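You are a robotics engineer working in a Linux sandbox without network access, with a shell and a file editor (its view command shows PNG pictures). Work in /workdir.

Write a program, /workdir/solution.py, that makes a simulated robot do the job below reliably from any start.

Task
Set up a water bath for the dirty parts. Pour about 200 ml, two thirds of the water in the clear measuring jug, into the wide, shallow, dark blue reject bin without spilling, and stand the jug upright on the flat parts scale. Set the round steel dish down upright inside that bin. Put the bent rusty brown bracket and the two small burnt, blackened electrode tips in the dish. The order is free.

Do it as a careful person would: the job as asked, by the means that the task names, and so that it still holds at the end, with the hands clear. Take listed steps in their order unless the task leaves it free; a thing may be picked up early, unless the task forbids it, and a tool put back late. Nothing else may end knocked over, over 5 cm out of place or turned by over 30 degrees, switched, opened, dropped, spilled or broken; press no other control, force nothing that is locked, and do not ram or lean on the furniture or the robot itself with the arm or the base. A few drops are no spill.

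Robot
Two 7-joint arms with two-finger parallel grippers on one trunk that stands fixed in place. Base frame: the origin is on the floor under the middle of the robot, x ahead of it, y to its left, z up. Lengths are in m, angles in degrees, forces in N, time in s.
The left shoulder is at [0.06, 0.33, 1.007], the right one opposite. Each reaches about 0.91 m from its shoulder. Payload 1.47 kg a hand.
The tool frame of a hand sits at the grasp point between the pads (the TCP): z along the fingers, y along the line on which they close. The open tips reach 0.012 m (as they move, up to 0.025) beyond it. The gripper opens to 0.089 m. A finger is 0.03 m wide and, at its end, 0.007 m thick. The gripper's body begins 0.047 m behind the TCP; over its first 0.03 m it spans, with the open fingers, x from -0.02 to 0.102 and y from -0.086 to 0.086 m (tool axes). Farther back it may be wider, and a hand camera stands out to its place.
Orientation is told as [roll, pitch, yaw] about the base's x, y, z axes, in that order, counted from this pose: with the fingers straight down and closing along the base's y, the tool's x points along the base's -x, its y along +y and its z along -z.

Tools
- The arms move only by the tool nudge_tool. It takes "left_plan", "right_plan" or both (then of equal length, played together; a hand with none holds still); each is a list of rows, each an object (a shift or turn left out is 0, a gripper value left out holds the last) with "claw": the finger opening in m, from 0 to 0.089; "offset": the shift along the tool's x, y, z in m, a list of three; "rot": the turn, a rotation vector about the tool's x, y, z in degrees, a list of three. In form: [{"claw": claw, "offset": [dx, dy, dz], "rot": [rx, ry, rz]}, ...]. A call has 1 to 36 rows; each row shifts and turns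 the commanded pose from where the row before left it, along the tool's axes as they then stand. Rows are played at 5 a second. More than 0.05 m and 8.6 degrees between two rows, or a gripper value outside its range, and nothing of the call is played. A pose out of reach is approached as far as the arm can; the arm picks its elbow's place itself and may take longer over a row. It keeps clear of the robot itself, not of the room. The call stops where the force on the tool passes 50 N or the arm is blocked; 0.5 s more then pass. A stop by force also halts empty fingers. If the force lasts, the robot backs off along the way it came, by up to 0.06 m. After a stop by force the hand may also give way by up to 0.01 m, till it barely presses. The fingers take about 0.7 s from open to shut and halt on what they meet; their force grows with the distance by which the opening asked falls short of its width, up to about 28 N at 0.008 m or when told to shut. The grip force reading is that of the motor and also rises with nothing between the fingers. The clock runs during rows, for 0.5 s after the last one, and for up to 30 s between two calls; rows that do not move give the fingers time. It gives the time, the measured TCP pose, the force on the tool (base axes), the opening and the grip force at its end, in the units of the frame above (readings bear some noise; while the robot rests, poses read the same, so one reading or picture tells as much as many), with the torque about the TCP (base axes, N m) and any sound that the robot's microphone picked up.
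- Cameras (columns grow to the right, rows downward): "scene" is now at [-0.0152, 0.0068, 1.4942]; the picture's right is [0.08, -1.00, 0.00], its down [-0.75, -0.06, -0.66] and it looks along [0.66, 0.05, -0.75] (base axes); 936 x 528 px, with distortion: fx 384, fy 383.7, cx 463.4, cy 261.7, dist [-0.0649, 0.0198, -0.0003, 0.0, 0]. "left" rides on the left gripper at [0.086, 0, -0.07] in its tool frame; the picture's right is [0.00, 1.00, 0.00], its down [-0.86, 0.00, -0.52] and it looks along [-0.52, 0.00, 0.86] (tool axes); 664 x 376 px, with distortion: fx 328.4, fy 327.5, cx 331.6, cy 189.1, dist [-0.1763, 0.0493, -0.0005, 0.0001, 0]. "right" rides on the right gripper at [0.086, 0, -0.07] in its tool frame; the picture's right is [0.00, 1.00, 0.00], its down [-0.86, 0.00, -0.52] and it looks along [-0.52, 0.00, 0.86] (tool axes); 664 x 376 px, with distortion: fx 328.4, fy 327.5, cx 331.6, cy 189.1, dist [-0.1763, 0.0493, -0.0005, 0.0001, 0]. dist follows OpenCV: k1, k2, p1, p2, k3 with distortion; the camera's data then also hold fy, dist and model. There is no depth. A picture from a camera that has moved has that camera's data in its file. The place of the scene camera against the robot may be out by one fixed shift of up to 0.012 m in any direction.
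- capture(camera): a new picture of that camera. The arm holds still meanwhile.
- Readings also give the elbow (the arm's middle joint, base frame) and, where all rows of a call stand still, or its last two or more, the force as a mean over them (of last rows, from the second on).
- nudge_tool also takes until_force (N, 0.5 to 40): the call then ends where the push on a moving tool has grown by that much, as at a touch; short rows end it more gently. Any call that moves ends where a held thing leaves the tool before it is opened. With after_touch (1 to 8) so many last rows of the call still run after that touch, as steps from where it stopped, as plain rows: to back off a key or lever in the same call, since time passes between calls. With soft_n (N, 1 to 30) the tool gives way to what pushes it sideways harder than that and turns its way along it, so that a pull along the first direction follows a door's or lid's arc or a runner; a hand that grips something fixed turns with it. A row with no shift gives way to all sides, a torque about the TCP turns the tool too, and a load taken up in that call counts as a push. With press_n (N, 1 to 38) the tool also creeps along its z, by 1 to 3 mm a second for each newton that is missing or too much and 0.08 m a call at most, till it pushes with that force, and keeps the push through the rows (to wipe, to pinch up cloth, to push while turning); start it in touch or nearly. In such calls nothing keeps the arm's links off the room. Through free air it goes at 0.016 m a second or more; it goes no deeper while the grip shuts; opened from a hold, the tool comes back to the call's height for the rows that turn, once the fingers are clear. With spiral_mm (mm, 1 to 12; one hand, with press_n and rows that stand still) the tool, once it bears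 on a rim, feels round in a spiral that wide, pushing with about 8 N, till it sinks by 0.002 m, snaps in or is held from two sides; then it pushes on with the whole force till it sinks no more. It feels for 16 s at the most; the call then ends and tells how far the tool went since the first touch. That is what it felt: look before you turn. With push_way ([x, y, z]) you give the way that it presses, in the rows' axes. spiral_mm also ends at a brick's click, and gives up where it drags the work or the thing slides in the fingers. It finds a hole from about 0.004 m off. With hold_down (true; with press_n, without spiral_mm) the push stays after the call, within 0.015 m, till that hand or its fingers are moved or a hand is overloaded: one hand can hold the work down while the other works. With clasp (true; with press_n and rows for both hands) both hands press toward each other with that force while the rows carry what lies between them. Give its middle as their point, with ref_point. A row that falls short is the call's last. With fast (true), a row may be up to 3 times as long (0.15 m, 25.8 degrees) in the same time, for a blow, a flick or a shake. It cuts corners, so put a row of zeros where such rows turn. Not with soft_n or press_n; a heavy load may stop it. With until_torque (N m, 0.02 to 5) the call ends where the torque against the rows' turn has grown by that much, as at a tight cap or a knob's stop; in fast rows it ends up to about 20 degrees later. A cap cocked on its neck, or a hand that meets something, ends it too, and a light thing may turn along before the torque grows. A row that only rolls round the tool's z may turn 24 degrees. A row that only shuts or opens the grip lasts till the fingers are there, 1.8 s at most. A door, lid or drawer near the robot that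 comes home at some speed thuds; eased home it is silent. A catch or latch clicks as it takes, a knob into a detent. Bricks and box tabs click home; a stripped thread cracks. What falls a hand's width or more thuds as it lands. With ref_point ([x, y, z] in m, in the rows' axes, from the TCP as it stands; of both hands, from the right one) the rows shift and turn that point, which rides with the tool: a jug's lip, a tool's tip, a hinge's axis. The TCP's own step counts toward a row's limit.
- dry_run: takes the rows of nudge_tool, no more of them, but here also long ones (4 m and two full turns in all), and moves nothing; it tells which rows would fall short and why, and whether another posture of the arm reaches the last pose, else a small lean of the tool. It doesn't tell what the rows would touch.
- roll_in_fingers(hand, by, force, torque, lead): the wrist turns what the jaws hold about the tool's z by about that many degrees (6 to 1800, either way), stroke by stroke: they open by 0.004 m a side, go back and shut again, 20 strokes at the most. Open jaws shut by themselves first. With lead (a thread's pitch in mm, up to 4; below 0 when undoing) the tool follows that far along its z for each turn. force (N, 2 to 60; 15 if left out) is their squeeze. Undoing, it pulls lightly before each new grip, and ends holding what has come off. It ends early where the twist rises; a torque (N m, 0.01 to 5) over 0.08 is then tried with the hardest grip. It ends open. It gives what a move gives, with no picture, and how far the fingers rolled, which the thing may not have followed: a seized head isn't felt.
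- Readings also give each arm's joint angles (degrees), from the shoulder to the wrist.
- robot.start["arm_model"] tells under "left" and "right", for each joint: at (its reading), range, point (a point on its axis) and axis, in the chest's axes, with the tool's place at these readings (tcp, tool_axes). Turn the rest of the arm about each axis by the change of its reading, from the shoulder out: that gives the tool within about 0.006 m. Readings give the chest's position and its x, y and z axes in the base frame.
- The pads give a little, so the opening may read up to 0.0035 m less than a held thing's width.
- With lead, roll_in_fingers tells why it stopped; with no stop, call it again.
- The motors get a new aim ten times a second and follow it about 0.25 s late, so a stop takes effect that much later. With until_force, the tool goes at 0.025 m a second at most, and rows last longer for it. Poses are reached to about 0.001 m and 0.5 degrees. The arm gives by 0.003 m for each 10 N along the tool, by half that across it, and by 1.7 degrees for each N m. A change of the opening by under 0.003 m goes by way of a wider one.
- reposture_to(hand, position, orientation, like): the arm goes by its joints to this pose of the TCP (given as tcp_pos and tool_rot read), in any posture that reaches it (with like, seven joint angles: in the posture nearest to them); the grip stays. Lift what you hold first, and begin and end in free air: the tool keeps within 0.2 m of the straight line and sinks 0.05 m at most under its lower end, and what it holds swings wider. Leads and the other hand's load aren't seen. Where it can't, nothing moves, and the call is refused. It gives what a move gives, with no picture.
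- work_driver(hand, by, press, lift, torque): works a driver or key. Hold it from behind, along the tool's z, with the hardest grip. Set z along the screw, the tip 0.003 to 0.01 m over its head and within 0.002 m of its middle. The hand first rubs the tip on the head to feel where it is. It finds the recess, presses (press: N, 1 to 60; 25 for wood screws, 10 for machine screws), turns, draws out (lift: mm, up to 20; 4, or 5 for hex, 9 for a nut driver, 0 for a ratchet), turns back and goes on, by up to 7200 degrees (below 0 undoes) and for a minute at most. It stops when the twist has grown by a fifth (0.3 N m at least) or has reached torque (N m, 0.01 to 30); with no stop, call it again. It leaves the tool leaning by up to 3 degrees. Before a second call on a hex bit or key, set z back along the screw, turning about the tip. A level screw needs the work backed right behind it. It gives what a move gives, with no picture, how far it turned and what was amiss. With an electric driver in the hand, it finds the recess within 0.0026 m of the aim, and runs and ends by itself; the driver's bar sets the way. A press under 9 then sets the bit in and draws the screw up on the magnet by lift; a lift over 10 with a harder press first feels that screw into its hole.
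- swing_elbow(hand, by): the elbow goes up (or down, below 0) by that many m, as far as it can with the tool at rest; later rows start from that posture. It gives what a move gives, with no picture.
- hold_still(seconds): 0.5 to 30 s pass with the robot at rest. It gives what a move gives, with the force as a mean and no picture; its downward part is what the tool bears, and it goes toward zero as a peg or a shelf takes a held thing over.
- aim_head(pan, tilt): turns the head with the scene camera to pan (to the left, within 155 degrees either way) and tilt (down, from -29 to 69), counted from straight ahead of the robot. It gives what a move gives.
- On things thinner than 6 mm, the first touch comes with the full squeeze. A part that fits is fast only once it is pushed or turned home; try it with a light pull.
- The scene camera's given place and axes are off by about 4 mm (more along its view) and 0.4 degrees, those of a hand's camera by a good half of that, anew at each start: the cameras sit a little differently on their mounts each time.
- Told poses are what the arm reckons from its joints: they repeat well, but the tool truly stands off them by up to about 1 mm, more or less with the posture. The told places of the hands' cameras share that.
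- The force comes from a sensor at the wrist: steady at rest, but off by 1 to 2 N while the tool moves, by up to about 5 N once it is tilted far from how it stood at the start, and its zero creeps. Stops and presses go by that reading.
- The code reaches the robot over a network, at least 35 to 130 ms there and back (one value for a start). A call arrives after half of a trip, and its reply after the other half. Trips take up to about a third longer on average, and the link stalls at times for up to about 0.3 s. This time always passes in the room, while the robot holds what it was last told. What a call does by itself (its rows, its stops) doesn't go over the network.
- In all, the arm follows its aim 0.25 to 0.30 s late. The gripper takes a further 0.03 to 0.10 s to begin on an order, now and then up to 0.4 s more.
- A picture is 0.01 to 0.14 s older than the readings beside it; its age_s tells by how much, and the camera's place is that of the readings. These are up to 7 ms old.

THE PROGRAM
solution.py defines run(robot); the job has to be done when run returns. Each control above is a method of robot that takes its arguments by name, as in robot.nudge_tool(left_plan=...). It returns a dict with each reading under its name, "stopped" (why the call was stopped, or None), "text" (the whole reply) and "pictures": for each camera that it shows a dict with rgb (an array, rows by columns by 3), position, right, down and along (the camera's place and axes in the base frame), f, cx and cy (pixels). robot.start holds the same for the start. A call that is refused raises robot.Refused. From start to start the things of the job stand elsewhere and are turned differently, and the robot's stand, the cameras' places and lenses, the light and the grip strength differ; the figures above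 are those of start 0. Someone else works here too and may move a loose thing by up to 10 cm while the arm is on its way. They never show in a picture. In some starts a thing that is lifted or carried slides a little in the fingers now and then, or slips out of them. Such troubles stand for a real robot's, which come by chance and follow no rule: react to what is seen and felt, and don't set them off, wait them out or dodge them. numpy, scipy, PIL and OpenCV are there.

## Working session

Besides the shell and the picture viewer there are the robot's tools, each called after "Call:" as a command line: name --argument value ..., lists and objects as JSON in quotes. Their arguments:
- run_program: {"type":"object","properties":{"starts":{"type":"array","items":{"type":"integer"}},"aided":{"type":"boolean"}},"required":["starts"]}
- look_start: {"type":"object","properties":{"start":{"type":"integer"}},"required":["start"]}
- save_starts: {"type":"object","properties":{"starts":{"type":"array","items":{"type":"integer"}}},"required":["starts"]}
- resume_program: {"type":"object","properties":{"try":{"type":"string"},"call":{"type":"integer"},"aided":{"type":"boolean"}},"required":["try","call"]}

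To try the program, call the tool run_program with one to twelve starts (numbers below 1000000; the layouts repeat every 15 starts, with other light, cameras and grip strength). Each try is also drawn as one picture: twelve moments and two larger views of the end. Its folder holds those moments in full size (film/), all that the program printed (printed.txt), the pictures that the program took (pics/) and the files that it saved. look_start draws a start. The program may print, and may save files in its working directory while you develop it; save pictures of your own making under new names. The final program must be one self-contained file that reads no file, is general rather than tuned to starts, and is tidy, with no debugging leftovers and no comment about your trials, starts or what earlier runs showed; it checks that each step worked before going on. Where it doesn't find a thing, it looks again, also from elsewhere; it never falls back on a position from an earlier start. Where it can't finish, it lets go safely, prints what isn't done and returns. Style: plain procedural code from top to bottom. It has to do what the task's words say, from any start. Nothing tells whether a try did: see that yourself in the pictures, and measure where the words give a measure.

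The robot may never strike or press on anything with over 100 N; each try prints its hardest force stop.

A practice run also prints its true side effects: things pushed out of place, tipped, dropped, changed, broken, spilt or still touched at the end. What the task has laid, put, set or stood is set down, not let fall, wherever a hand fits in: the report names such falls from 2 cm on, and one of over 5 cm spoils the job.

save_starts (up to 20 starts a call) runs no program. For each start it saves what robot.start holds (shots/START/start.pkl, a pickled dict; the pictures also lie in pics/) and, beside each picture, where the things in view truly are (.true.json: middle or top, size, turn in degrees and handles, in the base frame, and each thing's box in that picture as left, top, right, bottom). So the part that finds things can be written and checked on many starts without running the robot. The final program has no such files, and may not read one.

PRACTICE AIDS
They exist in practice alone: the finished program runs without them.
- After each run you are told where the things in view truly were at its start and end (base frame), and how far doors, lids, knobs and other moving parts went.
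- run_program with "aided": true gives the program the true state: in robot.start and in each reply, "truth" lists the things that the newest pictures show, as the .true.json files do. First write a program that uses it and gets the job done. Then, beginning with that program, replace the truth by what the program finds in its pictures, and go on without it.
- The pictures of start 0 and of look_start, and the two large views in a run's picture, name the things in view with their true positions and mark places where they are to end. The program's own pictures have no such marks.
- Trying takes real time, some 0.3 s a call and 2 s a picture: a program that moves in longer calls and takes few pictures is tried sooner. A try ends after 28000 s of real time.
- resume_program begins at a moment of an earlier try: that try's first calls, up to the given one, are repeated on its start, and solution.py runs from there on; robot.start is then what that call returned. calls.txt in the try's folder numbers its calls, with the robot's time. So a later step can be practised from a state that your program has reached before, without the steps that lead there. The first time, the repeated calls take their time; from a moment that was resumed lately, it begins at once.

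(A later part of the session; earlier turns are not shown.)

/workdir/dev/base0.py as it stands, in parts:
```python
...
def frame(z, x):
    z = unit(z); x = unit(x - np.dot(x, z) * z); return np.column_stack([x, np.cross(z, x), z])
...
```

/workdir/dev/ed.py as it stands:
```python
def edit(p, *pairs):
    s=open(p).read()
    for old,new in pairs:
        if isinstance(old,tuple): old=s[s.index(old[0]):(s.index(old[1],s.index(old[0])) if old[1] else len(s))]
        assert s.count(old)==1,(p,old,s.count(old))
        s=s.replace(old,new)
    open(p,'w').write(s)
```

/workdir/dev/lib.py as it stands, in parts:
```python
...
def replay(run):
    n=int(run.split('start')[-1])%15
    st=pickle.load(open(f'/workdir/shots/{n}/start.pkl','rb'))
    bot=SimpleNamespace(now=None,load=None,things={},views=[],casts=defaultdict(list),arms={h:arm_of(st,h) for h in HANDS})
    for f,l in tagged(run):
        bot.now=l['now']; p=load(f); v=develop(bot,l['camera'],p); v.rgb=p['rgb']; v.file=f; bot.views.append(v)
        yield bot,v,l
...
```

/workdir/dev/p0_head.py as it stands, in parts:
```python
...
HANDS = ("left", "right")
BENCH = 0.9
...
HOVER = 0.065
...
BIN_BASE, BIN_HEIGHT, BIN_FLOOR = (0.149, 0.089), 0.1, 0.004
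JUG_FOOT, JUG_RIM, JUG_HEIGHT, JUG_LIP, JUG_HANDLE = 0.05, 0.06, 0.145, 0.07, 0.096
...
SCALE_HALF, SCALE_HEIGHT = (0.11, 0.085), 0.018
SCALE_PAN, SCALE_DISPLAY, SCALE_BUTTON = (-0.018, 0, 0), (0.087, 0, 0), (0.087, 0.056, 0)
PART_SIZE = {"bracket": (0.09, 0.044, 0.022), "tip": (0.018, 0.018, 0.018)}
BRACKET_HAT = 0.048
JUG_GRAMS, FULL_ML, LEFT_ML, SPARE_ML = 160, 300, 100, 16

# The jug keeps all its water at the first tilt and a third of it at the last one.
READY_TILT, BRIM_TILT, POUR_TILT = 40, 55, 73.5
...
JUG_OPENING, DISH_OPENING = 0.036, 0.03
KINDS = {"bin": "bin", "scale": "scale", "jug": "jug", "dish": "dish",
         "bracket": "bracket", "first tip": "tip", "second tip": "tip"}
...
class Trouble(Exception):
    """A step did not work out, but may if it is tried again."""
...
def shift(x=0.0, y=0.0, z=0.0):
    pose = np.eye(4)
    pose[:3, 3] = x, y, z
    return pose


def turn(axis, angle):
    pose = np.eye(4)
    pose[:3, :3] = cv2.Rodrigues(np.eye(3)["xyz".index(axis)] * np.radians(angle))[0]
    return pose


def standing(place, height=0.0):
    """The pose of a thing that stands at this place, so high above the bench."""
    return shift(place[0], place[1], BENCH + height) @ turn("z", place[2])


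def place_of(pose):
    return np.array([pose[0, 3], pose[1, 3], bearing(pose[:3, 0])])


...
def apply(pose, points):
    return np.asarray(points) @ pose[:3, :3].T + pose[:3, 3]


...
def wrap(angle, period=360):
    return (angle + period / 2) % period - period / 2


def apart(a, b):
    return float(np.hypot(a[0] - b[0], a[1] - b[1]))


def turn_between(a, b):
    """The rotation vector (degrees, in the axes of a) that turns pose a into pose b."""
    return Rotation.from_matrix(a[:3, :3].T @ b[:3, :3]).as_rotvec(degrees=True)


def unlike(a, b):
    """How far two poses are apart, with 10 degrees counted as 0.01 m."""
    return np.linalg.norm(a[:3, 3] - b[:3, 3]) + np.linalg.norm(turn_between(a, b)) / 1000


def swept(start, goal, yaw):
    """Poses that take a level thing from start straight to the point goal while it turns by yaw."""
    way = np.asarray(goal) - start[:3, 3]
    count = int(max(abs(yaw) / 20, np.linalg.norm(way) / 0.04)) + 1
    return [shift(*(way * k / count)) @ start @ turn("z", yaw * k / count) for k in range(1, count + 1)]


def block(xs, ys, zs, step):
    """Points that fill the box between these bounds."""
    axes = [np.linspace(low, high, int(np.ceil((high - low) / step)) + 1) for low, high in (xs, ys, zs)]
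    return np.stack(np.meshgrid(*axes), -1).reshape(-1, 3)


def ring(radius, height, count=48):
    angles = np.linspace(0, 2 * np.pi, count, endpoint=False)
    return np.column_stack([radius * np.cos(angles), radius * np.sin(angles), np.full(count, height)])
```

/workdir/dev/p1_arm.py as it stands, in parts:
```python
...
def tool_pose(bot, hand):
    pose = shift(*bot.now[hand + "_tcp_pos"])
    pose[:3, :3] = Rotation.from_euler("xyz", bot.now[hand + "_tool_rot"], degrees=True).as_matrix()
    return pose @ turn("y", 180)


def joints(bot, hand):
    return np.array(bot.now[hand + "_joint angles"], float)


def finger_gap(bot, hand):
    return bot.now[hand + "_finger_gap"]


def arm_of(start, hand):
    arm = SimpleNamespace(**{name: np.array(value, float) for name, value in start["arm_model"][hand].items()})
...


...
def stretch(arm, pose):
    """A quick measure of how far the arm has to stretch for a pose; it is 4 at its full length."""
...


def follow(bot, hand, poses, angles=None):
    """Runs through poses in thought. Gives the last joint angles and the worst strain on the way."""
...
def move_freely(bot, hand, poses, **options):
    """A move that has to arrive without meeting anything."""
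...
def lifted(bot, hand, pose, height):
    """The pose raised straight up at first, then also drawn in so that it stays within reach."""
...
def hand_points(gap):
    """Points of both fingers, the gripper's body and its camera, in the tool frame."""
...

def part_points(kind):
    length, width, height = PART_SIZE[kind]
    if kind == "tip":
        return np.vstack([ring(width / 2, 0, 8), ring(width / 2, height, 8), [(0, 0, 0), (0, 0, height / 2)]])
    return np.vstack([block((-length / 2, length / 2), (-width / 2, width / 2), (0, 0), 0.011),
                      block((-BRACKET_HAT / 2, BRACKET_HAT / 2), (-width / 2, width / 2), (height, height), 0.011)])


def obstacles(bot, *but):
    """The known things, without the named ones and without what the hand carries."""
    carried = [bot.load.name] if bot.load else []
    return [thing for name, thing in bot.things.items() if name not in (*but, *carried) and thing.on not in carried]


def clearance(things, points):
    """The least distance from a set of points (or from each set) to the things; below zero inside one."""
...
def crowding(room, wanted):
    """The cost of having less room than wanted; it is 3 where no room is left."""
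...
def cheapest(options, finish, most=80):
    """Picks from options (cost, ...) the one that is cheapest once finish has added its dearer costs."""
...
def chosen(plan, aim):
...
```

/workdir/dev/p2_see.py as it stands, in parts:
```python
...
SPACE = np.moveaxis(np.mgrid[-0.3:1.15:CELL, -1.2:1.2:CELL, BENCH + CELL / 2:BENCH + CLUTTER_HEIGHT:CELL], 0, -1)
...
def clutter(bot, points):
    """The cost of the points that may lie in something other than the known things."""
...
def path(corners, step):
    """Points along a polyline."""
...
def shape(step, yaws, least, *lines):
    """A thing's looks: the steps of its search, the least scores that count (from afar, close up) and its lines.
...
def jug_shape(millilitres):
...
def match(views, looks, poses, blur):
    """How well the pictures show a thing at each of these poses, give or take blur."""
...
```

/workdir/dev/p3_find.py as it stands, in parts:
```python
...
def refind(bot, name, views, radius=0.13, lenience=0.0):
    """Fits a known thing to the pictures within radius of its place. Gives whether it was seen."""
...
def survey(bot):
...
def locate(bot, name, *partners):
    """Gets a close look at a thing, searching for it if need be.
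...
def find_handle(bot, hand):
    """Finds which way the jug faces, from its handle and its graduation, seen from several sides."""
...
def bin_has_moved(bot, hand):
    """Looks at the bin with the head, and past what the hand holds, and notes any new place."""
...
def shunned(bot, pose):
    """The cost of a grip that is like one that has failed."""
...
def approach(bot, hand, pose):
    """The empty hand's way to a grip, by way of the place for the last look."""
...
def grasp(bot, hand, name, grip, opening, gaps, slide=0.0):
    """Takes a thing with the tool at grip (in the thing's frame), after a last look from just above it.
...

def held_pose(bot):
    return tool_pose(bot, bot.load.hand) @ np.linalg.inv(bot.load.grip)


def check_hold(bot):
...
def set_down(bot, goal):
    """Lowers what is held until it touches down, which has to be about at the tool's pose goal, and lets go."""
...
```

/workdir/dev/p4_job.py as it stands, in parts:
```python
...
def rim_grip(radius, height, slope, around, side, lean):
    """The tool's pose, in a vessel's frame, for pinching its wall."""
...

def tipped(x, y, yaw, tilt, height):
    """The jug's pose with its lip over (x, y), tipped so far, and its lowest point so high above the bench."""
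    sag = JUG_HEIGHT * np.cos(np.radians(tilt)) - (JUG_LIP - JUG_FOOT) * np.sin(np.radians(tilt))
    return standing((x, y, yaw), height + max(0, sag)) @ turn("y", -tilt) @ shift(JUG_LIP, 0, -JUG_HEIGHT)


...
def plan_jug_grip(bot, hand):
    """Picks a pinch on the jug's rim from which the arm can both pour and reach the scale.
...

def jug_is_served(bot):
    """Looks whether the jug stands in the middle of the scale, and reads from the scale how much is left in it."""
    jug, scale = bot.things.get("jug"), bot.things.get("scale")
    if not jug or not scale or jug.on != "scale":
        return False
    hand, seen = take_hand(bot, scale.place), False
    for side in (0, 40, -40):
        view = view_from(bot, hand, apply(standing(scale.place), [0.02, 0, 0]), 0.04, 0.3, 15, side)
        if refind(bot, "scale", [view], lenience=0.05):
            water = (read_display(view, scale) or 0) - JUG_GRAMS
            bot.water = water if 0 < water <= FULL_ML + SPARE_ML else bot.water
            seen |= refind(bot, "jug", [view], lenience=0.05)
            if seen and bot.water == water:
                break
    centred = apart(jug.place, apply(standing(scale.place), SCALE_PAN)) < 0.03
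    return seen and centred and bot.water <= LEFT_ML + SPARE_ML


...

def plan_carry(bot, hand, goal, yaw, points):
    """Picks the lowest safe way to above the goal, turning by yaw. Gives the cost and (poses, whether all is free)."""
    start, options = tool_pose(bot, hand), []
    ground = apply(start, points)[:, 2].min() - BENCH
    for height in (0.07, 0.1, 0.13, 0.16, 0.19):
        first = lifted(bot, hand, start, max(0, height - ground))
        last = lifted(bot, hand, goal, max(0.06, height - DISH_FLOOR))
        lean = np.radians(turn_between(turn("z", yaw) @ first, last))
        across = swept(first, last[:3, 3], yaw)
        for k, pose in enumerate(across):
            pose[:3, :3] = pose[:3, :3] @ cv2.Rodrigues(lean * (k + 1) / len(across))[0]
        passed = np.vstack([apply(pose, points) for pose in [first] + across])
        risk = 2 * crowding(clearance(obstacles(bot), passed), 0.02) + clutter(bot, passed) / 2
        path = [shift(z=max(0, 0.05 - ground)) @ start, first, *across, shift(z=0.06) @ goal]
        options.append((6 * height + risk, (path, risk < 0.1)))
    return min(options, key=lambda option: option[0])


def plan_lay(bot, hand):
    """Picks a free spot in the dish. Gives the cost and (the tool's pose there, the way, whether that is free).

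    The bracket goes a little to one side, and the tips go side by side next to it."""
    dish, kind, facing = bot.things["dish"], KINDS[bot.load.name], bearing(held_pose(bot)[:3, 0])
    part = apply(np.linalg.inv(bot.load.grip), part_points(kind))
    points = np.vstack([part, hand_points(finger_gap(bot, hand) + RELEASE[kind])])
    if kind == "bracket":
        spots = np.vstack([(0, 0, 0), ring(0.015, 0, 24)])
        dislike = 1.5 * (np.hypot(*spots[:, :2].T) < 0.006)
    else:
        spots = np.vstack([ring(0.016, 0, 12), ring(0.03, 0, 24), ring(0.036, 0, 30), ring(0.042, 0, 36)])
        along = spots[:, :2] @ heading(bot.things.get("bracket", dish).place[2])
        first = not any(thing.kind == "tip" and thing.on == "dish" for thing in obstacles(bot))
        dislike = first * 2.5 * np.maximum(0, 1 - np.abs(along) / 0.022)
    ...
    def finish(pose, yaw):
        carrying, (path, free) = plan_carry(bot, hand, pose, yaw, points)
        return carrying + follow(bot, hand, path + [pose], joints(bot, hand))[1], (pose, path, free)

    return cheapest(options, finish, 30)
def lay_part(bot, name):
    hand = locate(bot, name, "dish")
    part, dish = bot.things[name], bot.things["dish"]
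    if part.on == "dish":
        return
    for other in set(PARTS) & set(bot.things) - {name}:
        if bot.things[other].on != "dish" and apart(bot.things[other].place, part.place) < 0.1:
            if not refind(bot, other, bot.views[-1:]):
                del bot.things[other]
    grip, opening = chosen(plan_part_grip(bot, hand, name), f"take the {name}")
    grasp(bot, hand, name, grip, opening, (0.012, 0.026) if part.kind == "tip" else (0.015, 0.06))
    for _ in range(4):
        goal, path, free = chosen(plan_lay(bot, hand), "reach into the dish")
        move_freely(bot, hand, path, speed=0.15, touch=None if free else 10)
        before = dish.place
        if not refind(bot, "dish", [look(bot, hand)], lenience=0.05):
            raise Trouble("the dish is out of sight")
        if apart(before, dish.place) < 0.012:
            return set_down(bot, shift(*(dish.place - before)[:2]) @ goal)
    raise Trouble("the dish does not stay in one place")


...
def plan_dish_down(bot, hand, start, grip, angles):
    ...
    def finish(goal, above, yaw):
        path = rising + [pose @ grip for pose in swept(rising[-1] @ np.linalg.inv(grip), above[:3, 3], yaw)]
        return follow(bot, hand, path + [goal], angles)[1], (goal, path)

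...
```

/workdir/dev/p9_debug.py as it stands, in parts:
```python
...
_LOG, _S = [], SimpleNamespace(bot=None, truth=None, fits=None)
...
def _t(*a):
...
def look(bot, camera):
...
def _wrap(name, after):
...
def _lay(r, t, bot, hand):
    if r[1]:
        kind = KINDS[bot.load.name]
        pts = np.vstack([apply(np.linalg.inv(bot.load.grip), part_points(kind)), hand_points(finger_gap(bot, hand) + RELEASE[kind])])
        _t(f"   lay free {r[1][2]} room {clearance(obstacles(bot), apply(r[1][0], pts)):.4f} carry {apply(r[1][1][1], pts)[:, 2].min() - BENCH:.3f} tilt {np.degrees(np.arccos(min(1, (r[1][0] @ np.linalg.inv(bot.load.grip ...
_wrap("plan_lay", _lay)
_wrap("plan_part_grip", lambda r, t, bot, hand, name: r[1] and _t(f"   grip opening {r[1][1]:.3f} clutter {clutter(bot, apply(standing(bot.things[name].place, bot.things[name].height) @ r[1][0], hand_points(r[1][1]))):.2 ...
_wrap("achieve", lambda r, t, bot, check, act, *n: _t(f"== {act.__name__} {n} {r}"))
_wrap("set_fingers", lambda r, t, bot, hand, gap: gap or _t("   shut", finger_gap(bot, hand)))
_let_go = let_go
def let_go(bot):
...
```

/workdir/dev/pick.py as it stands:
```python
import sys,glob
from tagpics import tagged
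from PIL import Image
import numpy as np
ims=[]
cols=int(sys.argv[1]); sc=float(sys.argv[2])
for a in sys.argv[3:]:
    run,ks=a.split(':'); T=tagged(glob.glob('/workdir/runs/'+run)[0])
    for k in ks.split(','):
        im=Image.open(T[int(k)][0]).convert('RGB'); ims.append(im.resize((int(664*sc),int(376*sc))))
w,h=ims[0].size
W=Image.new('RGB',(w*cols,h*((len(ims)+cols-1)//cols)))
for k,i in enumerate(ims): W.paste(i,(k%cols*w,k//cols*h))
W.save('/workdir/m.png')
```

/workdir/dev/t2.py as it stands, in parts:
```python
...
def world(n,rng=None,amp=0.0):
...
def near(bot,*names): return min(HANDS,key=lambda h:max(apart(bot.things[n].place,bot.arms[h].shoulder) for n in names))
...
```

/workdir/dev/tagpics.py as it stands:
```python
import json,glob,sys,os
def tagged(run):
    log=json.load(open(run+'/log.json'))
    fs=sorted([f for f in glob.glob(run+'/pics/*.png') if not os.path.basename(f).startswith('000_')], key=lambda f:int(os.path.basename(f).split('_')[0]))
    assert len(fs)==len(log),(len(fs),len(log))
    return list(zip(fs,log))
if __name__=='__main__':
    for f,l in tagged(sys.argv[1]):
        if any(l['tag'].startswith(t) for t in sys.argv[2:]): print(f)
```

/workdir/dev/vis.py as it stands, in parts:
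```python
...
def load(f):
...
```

```bash
cd /workdir/dev; python pick.py 3 0.8 '016_start39:9,10,12' '016_start64:9,10,12' '016_start47:9,10,12'
```

```text
(no output)
```

View /workdir/m.png

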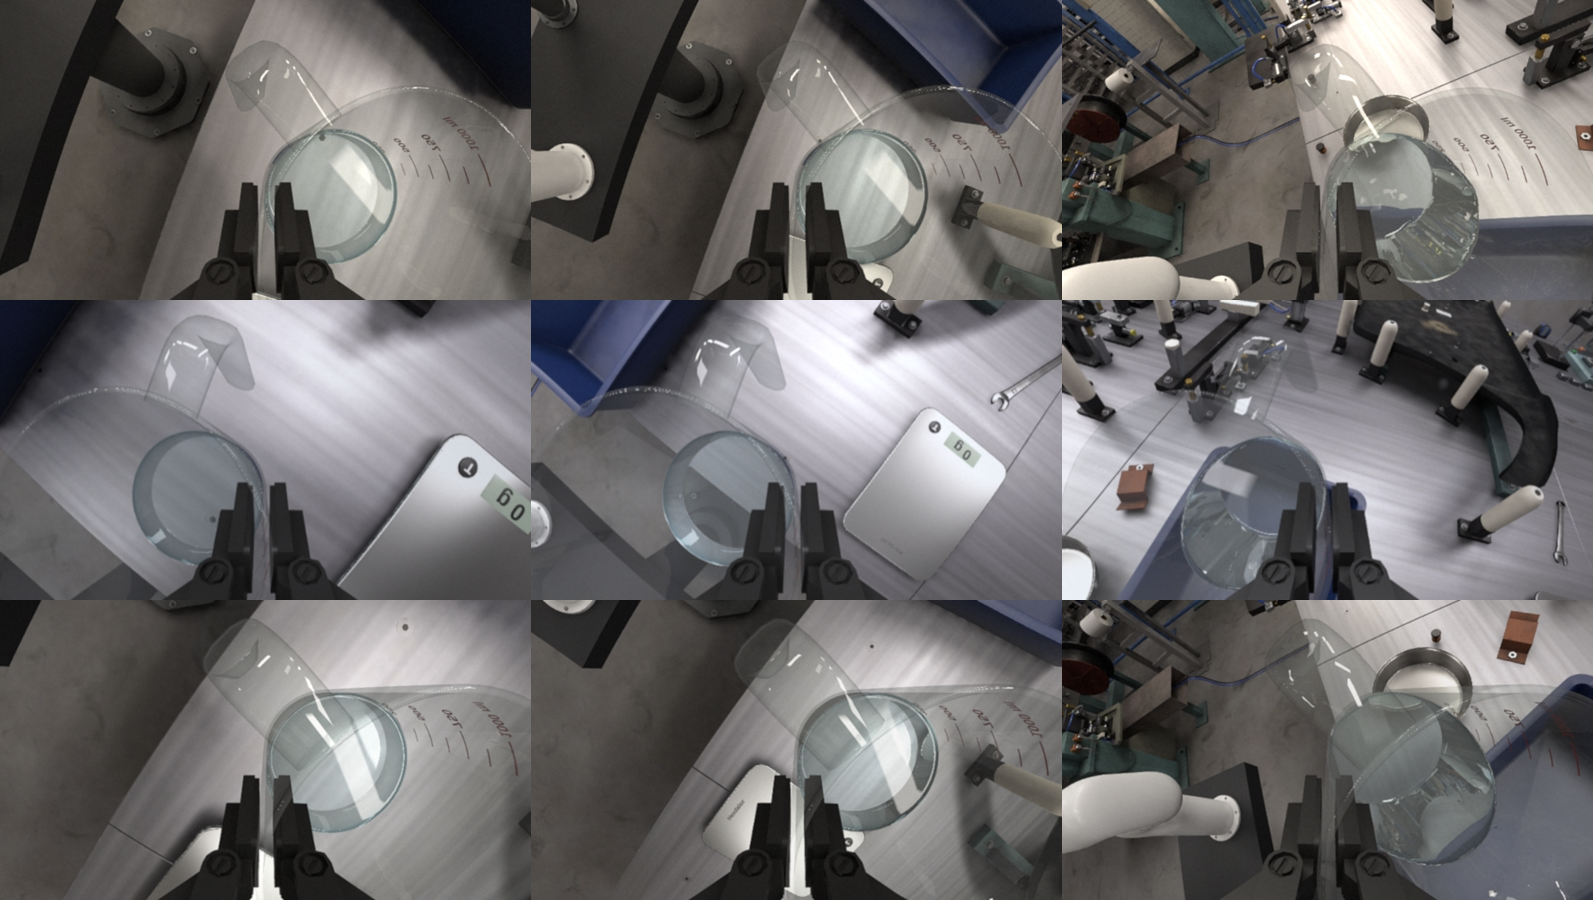

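```bash
cd /workdir/dev; cat p0_head.py p1_arm.py p2_see.py p3_find.py p4_job.py p9_debug.py > ../solution.py; cat >> ../solution.py <<'E'

def peek(bot, hand): pass
def run(robot):
    bot = SimpleNamespace(robot=robot, now=robot.start, arms={hand: arm_of(robot.start, hand) for hand in HANDS},
                          views=[], casts={camera: [] for camera in ("scene", *HANDS)},
                          unseen=np.ones(SPACE.shape[:3], bool), clutter=np.zeros(SPACE.shape[:3], bool),
                          things={}, misses=[], load=None, water=FULL_ML, pours=0)
    survey(bot)
    for name in ("scale", "bin", "jug"):
        hand = locate(bot, name, "scale", "bin", "jug")
    find_handle(bot, hand)
    grip, rise = chosen(plan_jug_grip(bot, hand), "take the jug")
    grasp(bot, hand, "jug", grip, JUG_OPENING, (0.002, 0.012))
    print("grip", bot.load.grip[:3, 3].round(3), "force", bot.now[hand + "_grip_force"], "gap", finger_gap(bot, hand))
    start = tool_pose(bot, hand)
    def state(tag):
        look(bot, hand)
        t = [t for t in _S.truth if t["name"] == "measuring jug"]
        print(tag, "tcp rise", round(tool_pose(bot, hand)[2, 3] - start[2, 3], 4), t and (t[0]["foot_top_z"], t[0]["tilt"]), finger_gap(bot, hand))
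    move_freely(bot, hand, [shift(z=0.015) @ start], speed=0.03)
    top = lifted(bot, hand, start, rise)
    move_freely(bot, hand, [lifted(bot, hand, start, 0.07), top], speed=0.08)
    state("lifted")
    for speed in (0.12, 0.24):
        move_freely(bot, hand, [lifted(bot, hand, start, 0.07), top] * 3, speed=speed)
        state(f"jolted {speed}")
    let_go(bot)
E
```

```text
(no output)
```

Call:
run_program --starts '[31,22]' --aided true

```text
start 31: the program ran to its end; ended at 101 s after 50 calls; force stops 0; side effects: none; picture: runs/019_start31/film.png
truly, at the start (base frame, m): measuring jug middle [0.68, 0.274, 0.972], turned -122.0 degrees; blue reject bin middle [0.426, 0.494, 0.95], turned -24.0 degrees; parts scale pan top [0.783, 0.124, 0.918], turned 135.0 degrees; steel parts dish middle [0.223, 0.668, 0.921], turned 135.0 degrees; reject bin top [0.426, 0.494, 0.904], turned -24.0 degrees; burnt electrode tip middle [0.132, 0.814, 0.909], turned 32.0 degrees
truly, at the end (base frame, m): measuring jug middle [0.678, 0.27, 0.972], turned -128.0 degrees; blue reject bin middle [0.426, 0.494, 0.95], turned -24.0 degrees; parts scale pan top [0.783, 0.124, 0.918], turned 135.0 degrees; steel parts dish middle [0.223, 0.668, 0.921], turned 135.0 degrees; reject bin top [0.426, 0.494, 0.904], turned -24.0 degrees; bent rusty bracket middle [0.266, 0.967, 0.911], turned -10.0 degrees; burnt electrode tip middle [-0.014, 0.734, 0.909], turned -115.0 degrees; burnt electrode tip middle [0.132, 0.814, 0.909], turned 32.0 degrees; parts scale tare button middle [0.818, 0.237, 0.919], slid to -0.0 (shut 0.0, open 0.002); parts scale middle [0.796, 0.137, 0.909], turned 135.0 degrees; spanner middle [1.008, 0.293, 0.904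], turned -155.0 degrees
truly, parts that move: parts scale tare button slides from 0 (shut) to 2 (open) mm: -0 at the start, -0 to -0 on the way, -0 at the end
grip [ 0.037 -0.044  0.125] force 27.9 gap 0.0076
lifted tcp rise 0.1593 ([1.059, 1.205], 0) 0.0076
jolted 0.12 tcp rise 0.1601 ([1.06, 1.207], 1) 0.0076
jolted 0.24 tcp rise 0.1604 ([1.06, 1.207], 1) 0.0076

start 22: the program ran to its end; ended at 99 s after 50 calls; force stops 0; side effects: none; picture: runs/019_start22/film.png
truly, at the start (base frame, m): measuring jug middle [0.517, -0.33, 0.972], turned -164.0 degrees; blue reject bin middle [0.512, 0.05, 0.95], turned 180.0 degrees; parts scale pan top [0.592, -0.544, 0.918], turned 90.0 degrees; steel parts dish middle [0.739, 0.242, 0.921], turned -123.0 degrees; reject bin top [0.512, 0.05, 0.904], turned 180.0 degrees; bent rusty bracket middle [0.819, 0.434, 0.911], turned 68.0 degrees; burnt electrode tip middle [0.462, 0.566, 0.909], turned 140.0 degrees; burnt electrode tip middle [0.689, 0.56, 0.909], turned 55.0 degrees
truly, at the end (base frame, m): measuring jug middle [0.516, -0.33, 0.972], turned -165.0 degrees; blue reject bin middle [0.512, 0.05, 0.95], turned 180.0 degrees; parts scale pan top [0.592, -0.544, 0.918], turned 90.0 degrees; steel parts dish middle [0.739, 0.242, 0.921], turned -123.0 degrees; reject bin top [0.512, 0.05, 0.904], turned 180.0 degrees; bent rusty bracket middle [0.819, 0.434, 0.911], turned 68.0 degrees; burnt electrode tip middle [0.462, 0.566, 0.909], turned 140.0 degrees; burnt electrode tip middle [0.689, 0.56, 0.909], turned 55.0 degrees; parts scale middle [0.61, -0.544, 0.909], turned 90.0 degrees; parts scale tare button middle [0.696, -0.489, 0.919], slid to -0.0 (shut 0.0, open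 0.002)
truly, parts that move: parts scale tare button slides from 0 (shut) to 2 (open) mm: -0 at the start, -0 to -0 on the way, -0 at the end
grip [ 0.037 -0.043  0.119] force 27.3 gap 0.0069
lifted tcp rise 0.1602 ([1.059, 1.207], 1) 0.0069
jolted 0.12 tcp rise 0.1594 ([1.059, 1.205], 0) 0.0069
jolted 0.24 tcp rise 0.1604 ([1.059, 1.206], 0) 0.0069
```

```bash
cd /workdir/dev; cp p0_head.py p0_v2.py; cp p1_arm.py p1_v2.py; cp p3_find.py p3_v2.py; cp p4_job.py p4_v2.py; cat t2.py t3.py data.py; cat > /tmp/slide.py <<'E'
import sys; sys.path.insert(0,'/workdir/dev')
from lib import *
import glob
for run in sorted(glob.glob('/workdir/runs/016_*'))+sorted(glob.glob('/workdir/runs/019_*')):
    for k,(bot,v,l) in enumerate(replay(run)):
        if l['load']!='jug' or l['camera']=='scene': continue
        held=tool_pose(bot,l['camera'])@np.linalg.inv(np.array(l['grip']))
        if held[2,2]<0.99: continue
        t=[t for t in l['truth'] if t['name']=='measuring jug']
        drops=np.arange(-0.02,0.05,0.002)
        s=match([v],jug_shape(l['water']),np.array([held@shift(z=-d) for d in drops]),0.003)
        print(run[-11:],k,l['tag'][:12],l['water'],'est %.3f score %.2f'%(drops[s.argmax()],s.max()),'at0 %.2f'%s[10],'true',t and (round(held[2,3]-np.mean(t[0]['foot_top_z'])+0.0725,4),t[0]['tilt']))
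E
python /tmp/slide.py
```

```text
from lib import *
for _p in ('p3_find','p4_job'): exec(compile(open(f'/workdir/dev/{_p}.py').read(),_p,'exec'))
def world(n,rng=None,amp=0.0):
    st=pickle.load(open(f'/workdir/shots/{n}/start.pkl','rb'))
    bot=SimpleNamespace(now=st,arms={h:arm_of(st,h) for h in HANDS},things={},load=None,misses=[],clutter=np.zeros(SPACE.shape[:3],bool),water=300)
    tr=[]
    for f in sorted(glob.glob(f'/workdir/runs/*_start*/log.json')):
        if int(f.split('start')[-1].split('/')[0])%15==n:
            L=json.load(open(f)); tr=[l['truth'] for l in L[:3]]
            if all(any(true_places(t,k) for t in tr) for k in NAMES): break
    for name,kind in KINDS.items():
        c=max((true_places(t,kind) for t in tr),key=len)
        if c: note(bot,name,c[-1 if name=='second tip' else 0][0])
    if rng is not None:
        name=rng.choice(['bin','jug','dish']); 
        for _ in range(50):
            p=bot.things[name].place+np.r_[amp*heading(rng.uniform(0,360)),0]
            P=block((-0.17,0.17),(-0.11,0.11),(0.01,0.01),0.02) if name=='bin' else ring(0.08,0.01)
            if clearance(obstacles(bot,name),apply(standing(p),P))>0.005: note(bot,name,p); break
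    return bot
def near(bot,*names): return min(HANDS,key=lambda h:max(apart(bot.things[n].place,bot.arms[h].shoulder) for n in names))
if __name__=='__main__':
  for JUG_CARRY,DISH_CARRY in [(float(a.split(',')[0]),float(a.split(',')[1])) for a in sys.argv[1:]]:
    J=[];D=[];t=time.time()
    for n in range(15):
        bot=world(n)
        J.append(plan_jug_grip(bot,near(bot,'jug','bin','scale'))[0]); D.append(plan_dish_grip(bot,near(bot,'dish','bin'))[0])
    print(JUG_CARRY,np.round(J,2),time.time()-t); print(DISH_CARRY,np.round(D,2))
from t2 import *
rng=np.random.default_rng(int(sys.argv[1]))
for n in range(15):
    out=[]
    for k in range(3):
        bot=world(n,rng,0.1); h=near(bot,'jug','bin','scale'); c=plan_jug_grip(bot,h)[0]
        o=plan_jug_grip(bot,[x for x in HANDS if x!=h][0])[0] if c>2.5 else None
        d=plan_dish_grip(bot,near(bot,'dish','bin'))[0]
        out.append(f"{h[0]} {c:.2f}"+(f" (other {o:.2f})" if o is not None else "")+f" dish {d:.2f}")
    print(n,' | '.join(out),flush=True)
import glob,json,os,sys,numpy as np
sys.path.insert(0,os.path.dirname(__file__))
from vis import load
from tagpics import tagged
NAMES = {"bin": "blue reject bin", "jug": "measuring jug", "dish": "steel parts dish", "bracket": "bent rusty bracket",
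         "tip": "burnt electrode tip", "scale": "parts scale pan"}
def hd(a): return np.array([np.cos(np.radians(a)),np.sin(np.radians(a))])
def true_places(truth, kind):
    out = []
    for t in truth or []:
        if t["name"] == NAMES[kind]:
            c, yaw = np.array(t.get("centre", t.get("top")),float), t["yaw"]
            if kind == "jug": c[:2] -= 0.016 * hd(yaw)
            if kind == "bin": yaw += 90
            if kind == "scale": yaw -= 90; c[:2] += 0.018 * hd(yaw)
            out.append((np.r_[c[:2], yaw], t.get("foot_top_z", [0.9])[0] - 0.9, t.get("tilt", 0)))
    return out
def runs(): return sorted(r for r in glob.glob('/workdir/runs/*') if os.path.exists(r+'/log.json') and int(os.path.basename(r)[:3])>=8)
016_start39 9 peek<serve_j 300 est -0.004 score 0.52 at0 0.50 true (np.float64(-0.0005), 0)
016_start39 10 peek<serve_j 300 est -0.004 score 0.46 at0 0.41 true (np.float64(-0.0001), 1)
016_start39 16 stand_jug<se 100 est 0.006 score 0.41 at0 0.38 true (np.float64(0.006), 3)
016_start45 9 peek<serve_j 300 est -0.004 score 0.48 at0 0.43 true (np.float64(0.0), 0)
016_start45 10 peek<serve_j 300 est -0.004 score 0.49 at0 0.43 true (np.float64(0.0003), 1)
016_start45 16 stand_jug<se 100 est 0.002 score 0.62 at0 0.60 true (np.float64(0.0009), 0)
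016_start46 9 peek<serve_j 300 est -0.002 score 0.46 at0 0.45 true (np.float64(-0.0005), 1)
016_start46 10 peek<serve_j 300 est 0.026 score 0.16 at0 0.13 true (np.float64(0.1254), 21)
016_start47 9 peek<serve_j 300 est -0.004 score 0.40 at0 0.37 true (np.float64(-0.0005), 0)
016_start47 10 peek<serve_j 300 est -0.004 score 0.45 at0 0.37 true (np.float64(0.0), 0)
016_start47 16 stand_jug<se 100 est 0.004 score 0.44 at0 0.37 true (np.float64(0.0001), 0)
016_start48 9 peek<serve_j 300 est -0.002 score 0.41 at0 0.40 true (np.float64(-0.0005), 0)
016_start48 10 peek<serve_j 300 est -0.000 score 0.44 at0 0.44 true (np.float64(-0.0006), 1)
016_start48 16 stand_jug<se 100 est 0.006 score 0.48 at0 0.42 true (np.float64(-0.0), 1)
016_start50 9 peek<serve_j 300 est 0.002 score 0.51 at0 0.48 true (np.float64(0.0), 0)
016_start50 10 peek<serve_j 300 est -0.000 score 0.51 at0 0.51 true (np.float64(0.0006), 1)
016_start50 16 stand_jug<se 100 est 0.004 score 0.55 at0 0.48 true (np.float64(0.0004), 1)
016_start52 10 peek<serve_j 300 est -0.002 score 0.25 at0 0.25 true (np.float64(-0.0005), 1)
016_start64 9 peek<serve_j 300 est -0.004 score 0.57 at0 0.53 true (np.float64(-0.0), 1)
016_start64 10 peek<serve_j 300 est -0.006 score 0.46 at0 0.37 true (np.float64(-0.0007), 1)
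016_start64 16 stand_jug<se 100 est 0.006 score 0.38 at0 0.37 true (np.float64(0.0073), 3)
019_start22 9 state<run 300 est -0.006 score 0.51 at0 0.48 true (np.float64(0.0003), 1)
019_start22 10 state<run 300 est -0.006 score 0.51 at0 0.44 true (np.float64(-0.0004), 0)
019_start22 11 state<run 300 est -0.006 score 0.51 at0 0.46 true (np.float64(0.0004), 0)
019_start31 9 state<run 300 est -0.004 score 0.38 at0 0.35 true (np.float64(-0.0003), 0)
019_start31 10 state<run 300 est -0.004 score 0.35 at0 0.32 true (np.float64(-0.0007), 1)
019_start31 11 state<run 300 est -0.004 score 0.33 at0 0.31 true (np.float64(-0.0004), 1)
```

```bash
cd /workdir/dev; cat > /tmp/e.py <<'E'
import sys; sys.path.insert(0,'/workdir/dev')
from ed import edit
edit('p0_head.py',
 (("# The jug keeps all its water", "JUG_OPENING"), '''# As the jug tips, its lip comes in over the bin's wall: the tilts, and at each how far out and how high the lip is.
# The jug keeps all its water up to the brim tilt, and a third of it at the pouring tilt.
BRIM_TILT, POUR_TILT = 52, 73.5
TIPPING = (0, 30, BRIM_TILT, POUR_TILT), (0.095, 0.055, 0, 0), (0.17, 0.175, 0.175, 0.145)
# The lip's places in the bin's frame; their yaw points out through the nearest wall.
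POUR_SPOTS = [(x, 0.045 * side, 90 * side) for x in (-0.08, -0.04, 0, 0.04, 0.08) for side in (-1, 1)]
POUR_SPOTS += [(0.105, 0, 0), (-0.105, 0, 180)]
# Things are carried low, so that they do not fall far if they slip.
CARRY_HEIGHTS = {"jug": (0.025, 0.045, 0.07, 0.1, 0.13), "bracket": (0.05, 0.07, 0.1, 0.13, 0.16, 0.19),
                 "tip": (0.05, 0.07, 0.1, 0.13, 0.16, 0.19)}
DISH_CARRY = BIN_HEIGHT + 0.04
'''),
 (("def swept(", "def block("), '''def swept(start, goal, yaw):
    """Poses that lead straight from start to goal. They turn by yaw about the upright, and lean by what is left."""
    way, lean = goal[:3, 3] - start[:3, 3], np.radians(turn_between(turn("z", yaw) @ start, goal))
    count, poses = int(max(abs(yaw) / 15, np.linalg.norm(way) / 0.03)) + 1, []
    for share in np.arange(1, count + 1) / count:
        poses.append(shift(*(start[:3, 3] + share * way)))
        poses[-1][:3, :3] = (turn("z", share * yaw) @ start)[:3, :3] @ cv2.Rodrigues(share * lean)[0]
    return poses


'''))
edit('p1_arm.py',
 (("def part_points(", "def obstacles("), '''def outline(kind):
    """Points of a thing that is carried, in its own frame."""
    if kind == "jug":
        wall = [ring(JUG_FOOT + (JUG_RIM - JUG_FOOT) * share, JUG_HEIGHT * share, 16) for share in np.linspace(0, 1, 7)]
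        return np.vstack([*wall, ring(JUG_FOOT / 2, 0, 6), block((0.1, 0.1), (-0.012, 0.012), (0.035, 0.13), 0.025)])
    length, width, height = PART_SIZE[kind]
    if kind == "tip":
        return np.vstack([ring(width / 2, 0, 8), ring(width / 2, height, 8), [(0, 0, 0), (0, 0, height / 2)]])
    return np.vstack([block((-length / 2, length / 2), (-width / 2, width / 2), (0, 0), 0.011),
                      block((-BRACKET_HAT / 2, BRACKET_HAT / 2), (-width / 2, width / 2), (height, height), 0.011)])


'''))
edit('p3_find.py',
 ('''def held_pose(bot):''','''def danger(bot, name, poses, points):
    """The cost of what the points of a carried thing come near to as it passes through the poses."""
    passed = np.vstack([apply(pose, points) for pose in poses])
    return 2 * crowding(clearance(obstacles(bot, name), passed), 0.02) + clutter(bot, passed) / 2


def plan_carry(bot, hand, name, start, goal, yaw, points):
    """Picks the lowest safe way from start to goal, turning by yaw. Gives the cost and (poses, whether all is free)."""
    def finish(height):
        first, last = (lifted(bot, hand, pose, max(0, BENCH + height - apply(pose, points)[:, 2].min()))
                       for pose in (start, goal))
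        way = [first, *swept(first, last, yaw), *swept(last, goal, 0)]
        cost = danger(bot, name, way, points)
        return cost, ([shift(z=min(0.05, first[2, 3] - start[2, 3])) @ start, *way], cost < 0.3)

    return cheapest([(12 * height, height) for height in CARRY_HEIGHTS[KINDS[name]]], finish)


def carry(bot, poses, free, speed):
    """Takes the tool with its load through the poses; it feels its way unless that is known to be free."""
    move_freely(bot, bot.load.hand, poses, speed=speed, spin=30, touch=None if free else 10)


def held_pose(bot):'''))
edit('p4_job.py',
 (("def tipped(", "def jug_is_served("), '''def tipping(spot, skew, tilts):
    """The jug's poses at these tilts as it pours over a spot in the bin, turned by skew from square to the wall."""
    outs, heights = (np.interp(tilts, TIPPING[0], values) for values in TIPPING[1:])
    return [spot @ shift(out, 0, height) @ turn("z", skew) @ turn("y", -tilt) @ shift(JUG_LIP, 0, -JUG_HEIGHT)
            for tilt, out, height in zip(tilts, outs, heights)]


def pouring_ways(bot, hand, start):
    """The ways to take the jug from its pose to beside the bin and tip it there, as (cost, spot, skew, carry)."""
    ways = []
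    for (x, y, wall), skew in product(POUR_SPOTS, range(-45, 46, 15)):
        spot = standing(bot.things["bin"].place) @ shift(x, y) @ turn("z", wall)
        poses = tipping(spot, skew, np.linspace(0, POUR_TILT, 9))
        cost = (skew / 60) ** 2 + 2 * apart(start[:, 3], poses[0][:, 3]) + danger(bot, "jug", poses, outline("jug"))
        short = wrap(place_of(poses[0])[2] - place_of(start)[2])
        for yaw in (yaw for yaw in (short, short - 360 * np.sign(short)) if abs(yaw) < 240 and cost < 8):
            carrying, plan = plan_carry(bot, hand, "jug", start, poses[0], yaw, outline("jug"))
            ways += [(cost + carrying + abs(yaw) / 300, spot, skew, plan)] if plan else []
    return ways


def plan_pour(bot, hand, ways, grip, angles):
    """Picks one of the ways that suits the arm. Gives the cost and (spot, skew, carry, joint angles beside the bin)."""
    def reach(spot, skew):
        return max(stretch(bot.arms[hand], pose @ grip) for pose in tipping(spot, skew, (0, POUR_TILT)))

    def finish(spot, skew, plan):
        ready, carrying = follow(bot, hand, [pose @ grip for pose in plan[0][::2]], angles)
        if ready is None:
            return np.inf, None
        poses = [pose @ grip for pose in tipping(spot, skew, np.linspace(0, POUR_TILT, 6))]
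        cost = max(carrying, follow(bot, hand, poses, ready)[1]) + danger(bot, "jug", poses, hand_points(0.01))
        return cost, (spot, skew, plan, ready)

    return cheapest([(cost + reach(*way[:2]), *way) for cost, *way in ways], finish, 25)


def plan_stand(bot, hand, start, grip, angles):
    """Picks the way the jug faces on the scale. Gives the cost and (its pose there, the carry to just above it)."""
    middle, options = apply(standing(bot.things["scale"].place), SCALE_PAN), []
    for yaw in range(-220, 221, 20):
        goal = standing((*middle[:2], place_of(start)[2] + yaw), SCALE_HEIGHT)
        options.append((abs(yaw) / 300 + stretch(bot.arms[hand], goal @ grip), goal, yaw))

    def finish(goal, yaw):
        cost, plan = plan_carry(bot, hand, "jug", start, shift(z=0.035) @ goal, yaw, outline("jug"))
        return cost + follow(bot, hand, [pose @ grip for pose in plan[0][::2] + [goal]], angles)[1], (goal, plan)

    return cheapest(options, finish, 10)


def plan_jug_grip(bot, hand):
    """Picks a pinch on the jug's rim from which the arm can both pour and reach the scale."""
    jug, fingers = bot.things["jug"], hand_points(JUG_OPENING)
    base = standing(jug.place, jug.height)
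    ways, options = pouring_ways(bot, hand, base), []
    for around, side, lean in product((-90, -70, -50, 50, 70, 90), (-1, 1), (-15, 0, 15, 30)):
        grip = rim_grip(JUG_RIM - 0.003, JUG_HEIGHT - (0.026 if lean < 20 else 0.02), 4, around, side, lean)
        room = clearance(obstacles(bot, "jug"), apply(base @ grip, fingers))
        options.append((abs(lean) / 100 + 0.5 * (side * around > 0) + crowding(room, 0.02) + shunned(bot, base @ grip)
                        + stretch(bot.arms[hand], shift(z=HOVER) @ base @ grip), grip))

    def finish(grip):
        angles, taking = follow(bot, hand, approach(bot, hand, base @ grip))
        pouring, plan = (np.inf, None) if angles is None else plan_pour(bot, hand, ways, grip, angles)
        if plan is None:
            return np.inf, None
        return taking + pouring + plan_stand(bot, hand, tipping(*plan[:2], [0])[0], grip, plan[3])[0], grip

    return cheapest(options, finish, 48)


def carry_jug(bot, poses, free):
    """Carries the upright jug, then looks whether it has slid down in the fingers. Gives that picture."""
    load = bot.load
    carry(bot, [pose @ load.grip for pose in poses], free, 0.1)
    view, drops = look(bot, load.hand), np.arange(0, 0.05, 0.002)
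    scores = match([view], jug_shape(bot.water), np.array([shift(z=-drop) @ held_pose(bot) for drop in drops]), 0.003)
    drop = drops[np.argmax(scores - 2 * drops)]
    if drop > 0.014:
        load.grip, load.trail = shift(z=drop) @ load.grip, [shift(z=drop) @ pose for pose in load.trail]
        raise Trouble("the jug has slid in the fingers")
    return view


def pour(bot, hand):
    """Takes the jug to beside the bin and tips it until a third of the water is left."""
    def tip(first, last, spin):
        poses = tipping(spot, skew, np.linspace(first, last, int(abs(last - first) / 5) + 2)[1:])
        move_freely(bot, hand, [pose @ bot.load.grip for pose in poses], speed=0.1, spin=spin)

    for _ in range(4):
        plan = plan_pour(bot, hand, pouring_ways(bot, hand, held_pose(bot)), bot.load.grip, joints(bot, hand))
        spot, skew, way, _ = chosen(plan, "pour into the bin")
        carry_jug(bot, *way)
        if not bin_has_moved(bot, hand):
            break
    else:
        raise Trouble("the bin does not stay in one place")
    check_hold(bot)
    mark, steepest = len(bot.load.trail), POUR_TILT + max(0, bot.pours - 1)
    tip(0, BRIM_TILT, 15)
    tip(BRIM_TILT, steepest, 4)
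    bot.now = bot.robot.hold_still(seconds=4)
    bot.water, bot.pours = LEFT_ML, bot.pours + 1
    tip(steepest, 0, 15)
    del bot.load.trail[mark:]


def stand_jug(bot, hand):
    scale = bot.things["scale"]
    for _ in range(4):
        goal, way = chosen(plan_stand(bot, hand, held_pose(bot), bot.load.grip, joints(bot, hand)), "reach the scale")
        before = scale.place
        if not refind(bot, "scale", [carry_jug(bot, *way)], lenience=0.05):
            raise Trouble("the scale is out of sight")
        if unlike(standing(before), standing(scale.place)) < 0.018:
            return set_down(bot, goal @ bot.load.grip)
    raise Trouble("the scale does not stay in one place")


def serve_jug(bot):
    """Pours, unless that is done, and stands the jug on the scale."""
    for name in ("scale", "bin", "jug"):
        hand = locate(bot, name, "scale", "bin", "jug")
    find_handle(bot, hand)
    grasp(bot, hand, "jug", chosen(plan_jug_grip(bot, hand), "take the jug"), JUG_OPENING, (0.002, 0.012))
    move_freely(bot, hand, [shift(z=0.015) @ tool_pose(bot, hand)], speed=0.03)
    if bot.water > LEFT_ML + SPARE_ML:
        pour(bot, hand)
    stand_jug(bot, hand)


'''),
 (("def plan_carry(", "def plan_lay("), ""),
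 ("part_points(kind))\n    points", "outline(kind))\n    points"),
 ('''        carrying, (path, free) = plan_carry(bot, hand, pose, yaw, points)
        return carrying + follow(bot, hand, path + [pose], joints(bot, hand))[1], (pose, path, free)
''','''        carrying, way = plan_carry(bot, hand, bot.load.name, tool_pose(bot, hand), shift(z=0.06) @ pose, yaw, points)
        return carrying + follow(bot, hand, way[0][::2] + [pose], joints(bot, hand))[1], (pose, way)
'''),
 ("Gives the cost and (the tool's pose there, the way, whether that is free).", "Gives the cost and (the tool's pose there, the carry to above it)."),
 ('''        goal, path, free = chosen(plan_lay(bot, hand), "reach into the dish")
        move_freely(bot, hand, path, speed=0.15, touch=None if free else 10)
''','''        goal, way = chosen(plan_lay(bot, hand), "reach into the dish")
        carry(bot, *way, 0.15)
'''),
 ("np.linalg.inv(grip), above[:3, 3], yaw)]", "np.linalg.inv(grip), above, yaw)]"))
edit('p9_debug.py',
 ("part_points(kind)","outline(kind)"),
 ("lay free {r[1][2]}","lay free {r[1][1][1]}"),("apply(r[1][1][1], pts)","apply(r[1][1][0][1], pts)"),
 ('_wrap("plan_lay", _lay)','''_wrap("plan_lay", _lay)
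_carry_jug = carry_jug
def carry_jug(bot, poses, free):
    _t(f"   carry jug free {free} height {poses[1][2, 3] - BENCH:.3f} to {place_of(poses[-1])}")
    return _carry_jug(bot, poses, free)'''))
E
python /tmp/e.py && ./build.sh && cat > t12.py <<'E'
from t2 import *
def show(bot,h):
    t=time.time(); c,grip=plan_jug_grip(bot,h); t=time.time()-t
    if grip is None: return f"{h[0]} NONE {t:.1f}s"
    jug=bot.things['jug']; base=standing(jug.place,jug.height)
    ang,tk=follow(bot,h,approach(bot,h,base@grip))
    cp,(spot,skew,(poses,free),ready)=plan_pour(bot,h,pouring_ways(bot,h,base),grip,ang)
    tp=tipping(spot,skew,np.linspace(0,POUR_TILT,9))
    cs,(goal,(p2,f2))=plan_stand(bot,h,tp[0],grip,ready)
    room=clearance(obstacles(bot,'jug'),np.vstack([apply(p,outline('jug')) for p in tp]))
    st=follow(bot,h,[p@grip for p in tp],ready)[1]
    return f"{h[0]} {c:.2f} pour {cp:.2f} h {poses[1][2,3]-BENCH:.3f} {free} spot {place_of(np.linalg.inv(standing(bot.things['bin'].place))@spot)} skew {skew} room {room:.3f} strain {st:.2f} | stand {cs:.2f} h {p2[1][2,3]-BENCH:.3f} {f2} {t:.1f}s"
if __name__=='__main__':
  for n in range(15):
    bot=world(n); print(n,show(bot,near(bot,'jug','bin','scale')),flush=True)
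E
python t12.py
```

```text
1381 solution.py
0 r 1.45 pour 0.84 h 0.025 True spot [ -0.04   -0.045 -90.   ] skew 15 room 0.023 strain 0.00 | stand 0.30 h 0.025 True 2.9s
1 l 1.62 pour 1.02 h 0.025 True spot [  0.08   -0.045 -90.   ] skew -15 room 0.023 strain 0.01 | stand 0.30 h 0.025 True 3.1s
2 r 1.94 pour 1.14 h 0.025 True spot [ 0.08   0.045 90.   ] skew 15 room 0.023 strain 0.00 | stand 0.30 h 0.025 True 3.9s
3 r 1.05 pour 0.75 h 0.025 True spot [ -0.04   -0.045 -90.   ] skew 15 room 0.023 strain 0.00 | stand 0.30 h 0.025 True 6.3s
4 r 2.83 pour 2.23 h 0.025 True spot [ 0.08   0.045 90.   ] skew 30 room 0.020 strain 0.21 | stand 0.30 h 0.025 True 1.9s
5 r 1.64 pour 0.84 h 0.025 True spot [ -0.08   -0.045 -90.   ] skew 15 room 0.023 strain 0.00 | stand 0.30 h 0.025 True 5.6s
6 r 1.47 pour 1.01 h 0.025 True spot [ -0.105   0.    180.   ] skew 30 room 0.020 strain 0.00 | stand 0.30 h 0.025 True 3.1s
7 r 1.06 pour 0.76 h 0.025 True spot [0.105 0.    0.   ] skew 0 room 0.026 strain 0.00 | stand 0.30 h 0.025 True 4.6s
8 r 1.10 pour 0.79 h 0.025 True spot [0.105 0.    0.   ] skew 15 room 0.023 strain 0.00 | stand 0.30 h 0.025 True 3.6s
9 r 4.24 pour 2.53 h 0.130 True spot [ -0.105   0.    180.   ] skew -15 room 0.023 strain 0.00 | stand 1.56 h 0.130 True 5.0s
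10 r 1.63 pour 1.19 h 0.025 True spot [ 0.     0.045 90.   ] skew 0 room 0.026 strain 0.00 | stand 0.43 h 0.025 True 5.0s
11 r 0.93 pour 0.63 h 0.025 True spot [ -0.08   -0.045 -90.   ] skew 15 room 0.023 strain 0.00 | stand 0.30 h 0.025 True 1.9s
12 r 1.46 pour 0.92 h 0.025 True spot [ 0.105  0.    -0.   ] skew 30 room 0.020 strain 0.00 | stand 0.39 h 0.025 True 3.7s
13 r 1.48 pour 0.76 h 0.025 True spot [ -0.105   0.    180.   ] skew 0 room 0.026 strain 0.00 | stand 0.54 h 0.045 True 4.9s
14 r 2.56 pour 1.05 h 0.025 True spot [0.105 0.    0.   ] skew 15 room 0.023 strain 0.00 | stand 0.37 h 0.025 True 3.8s
```

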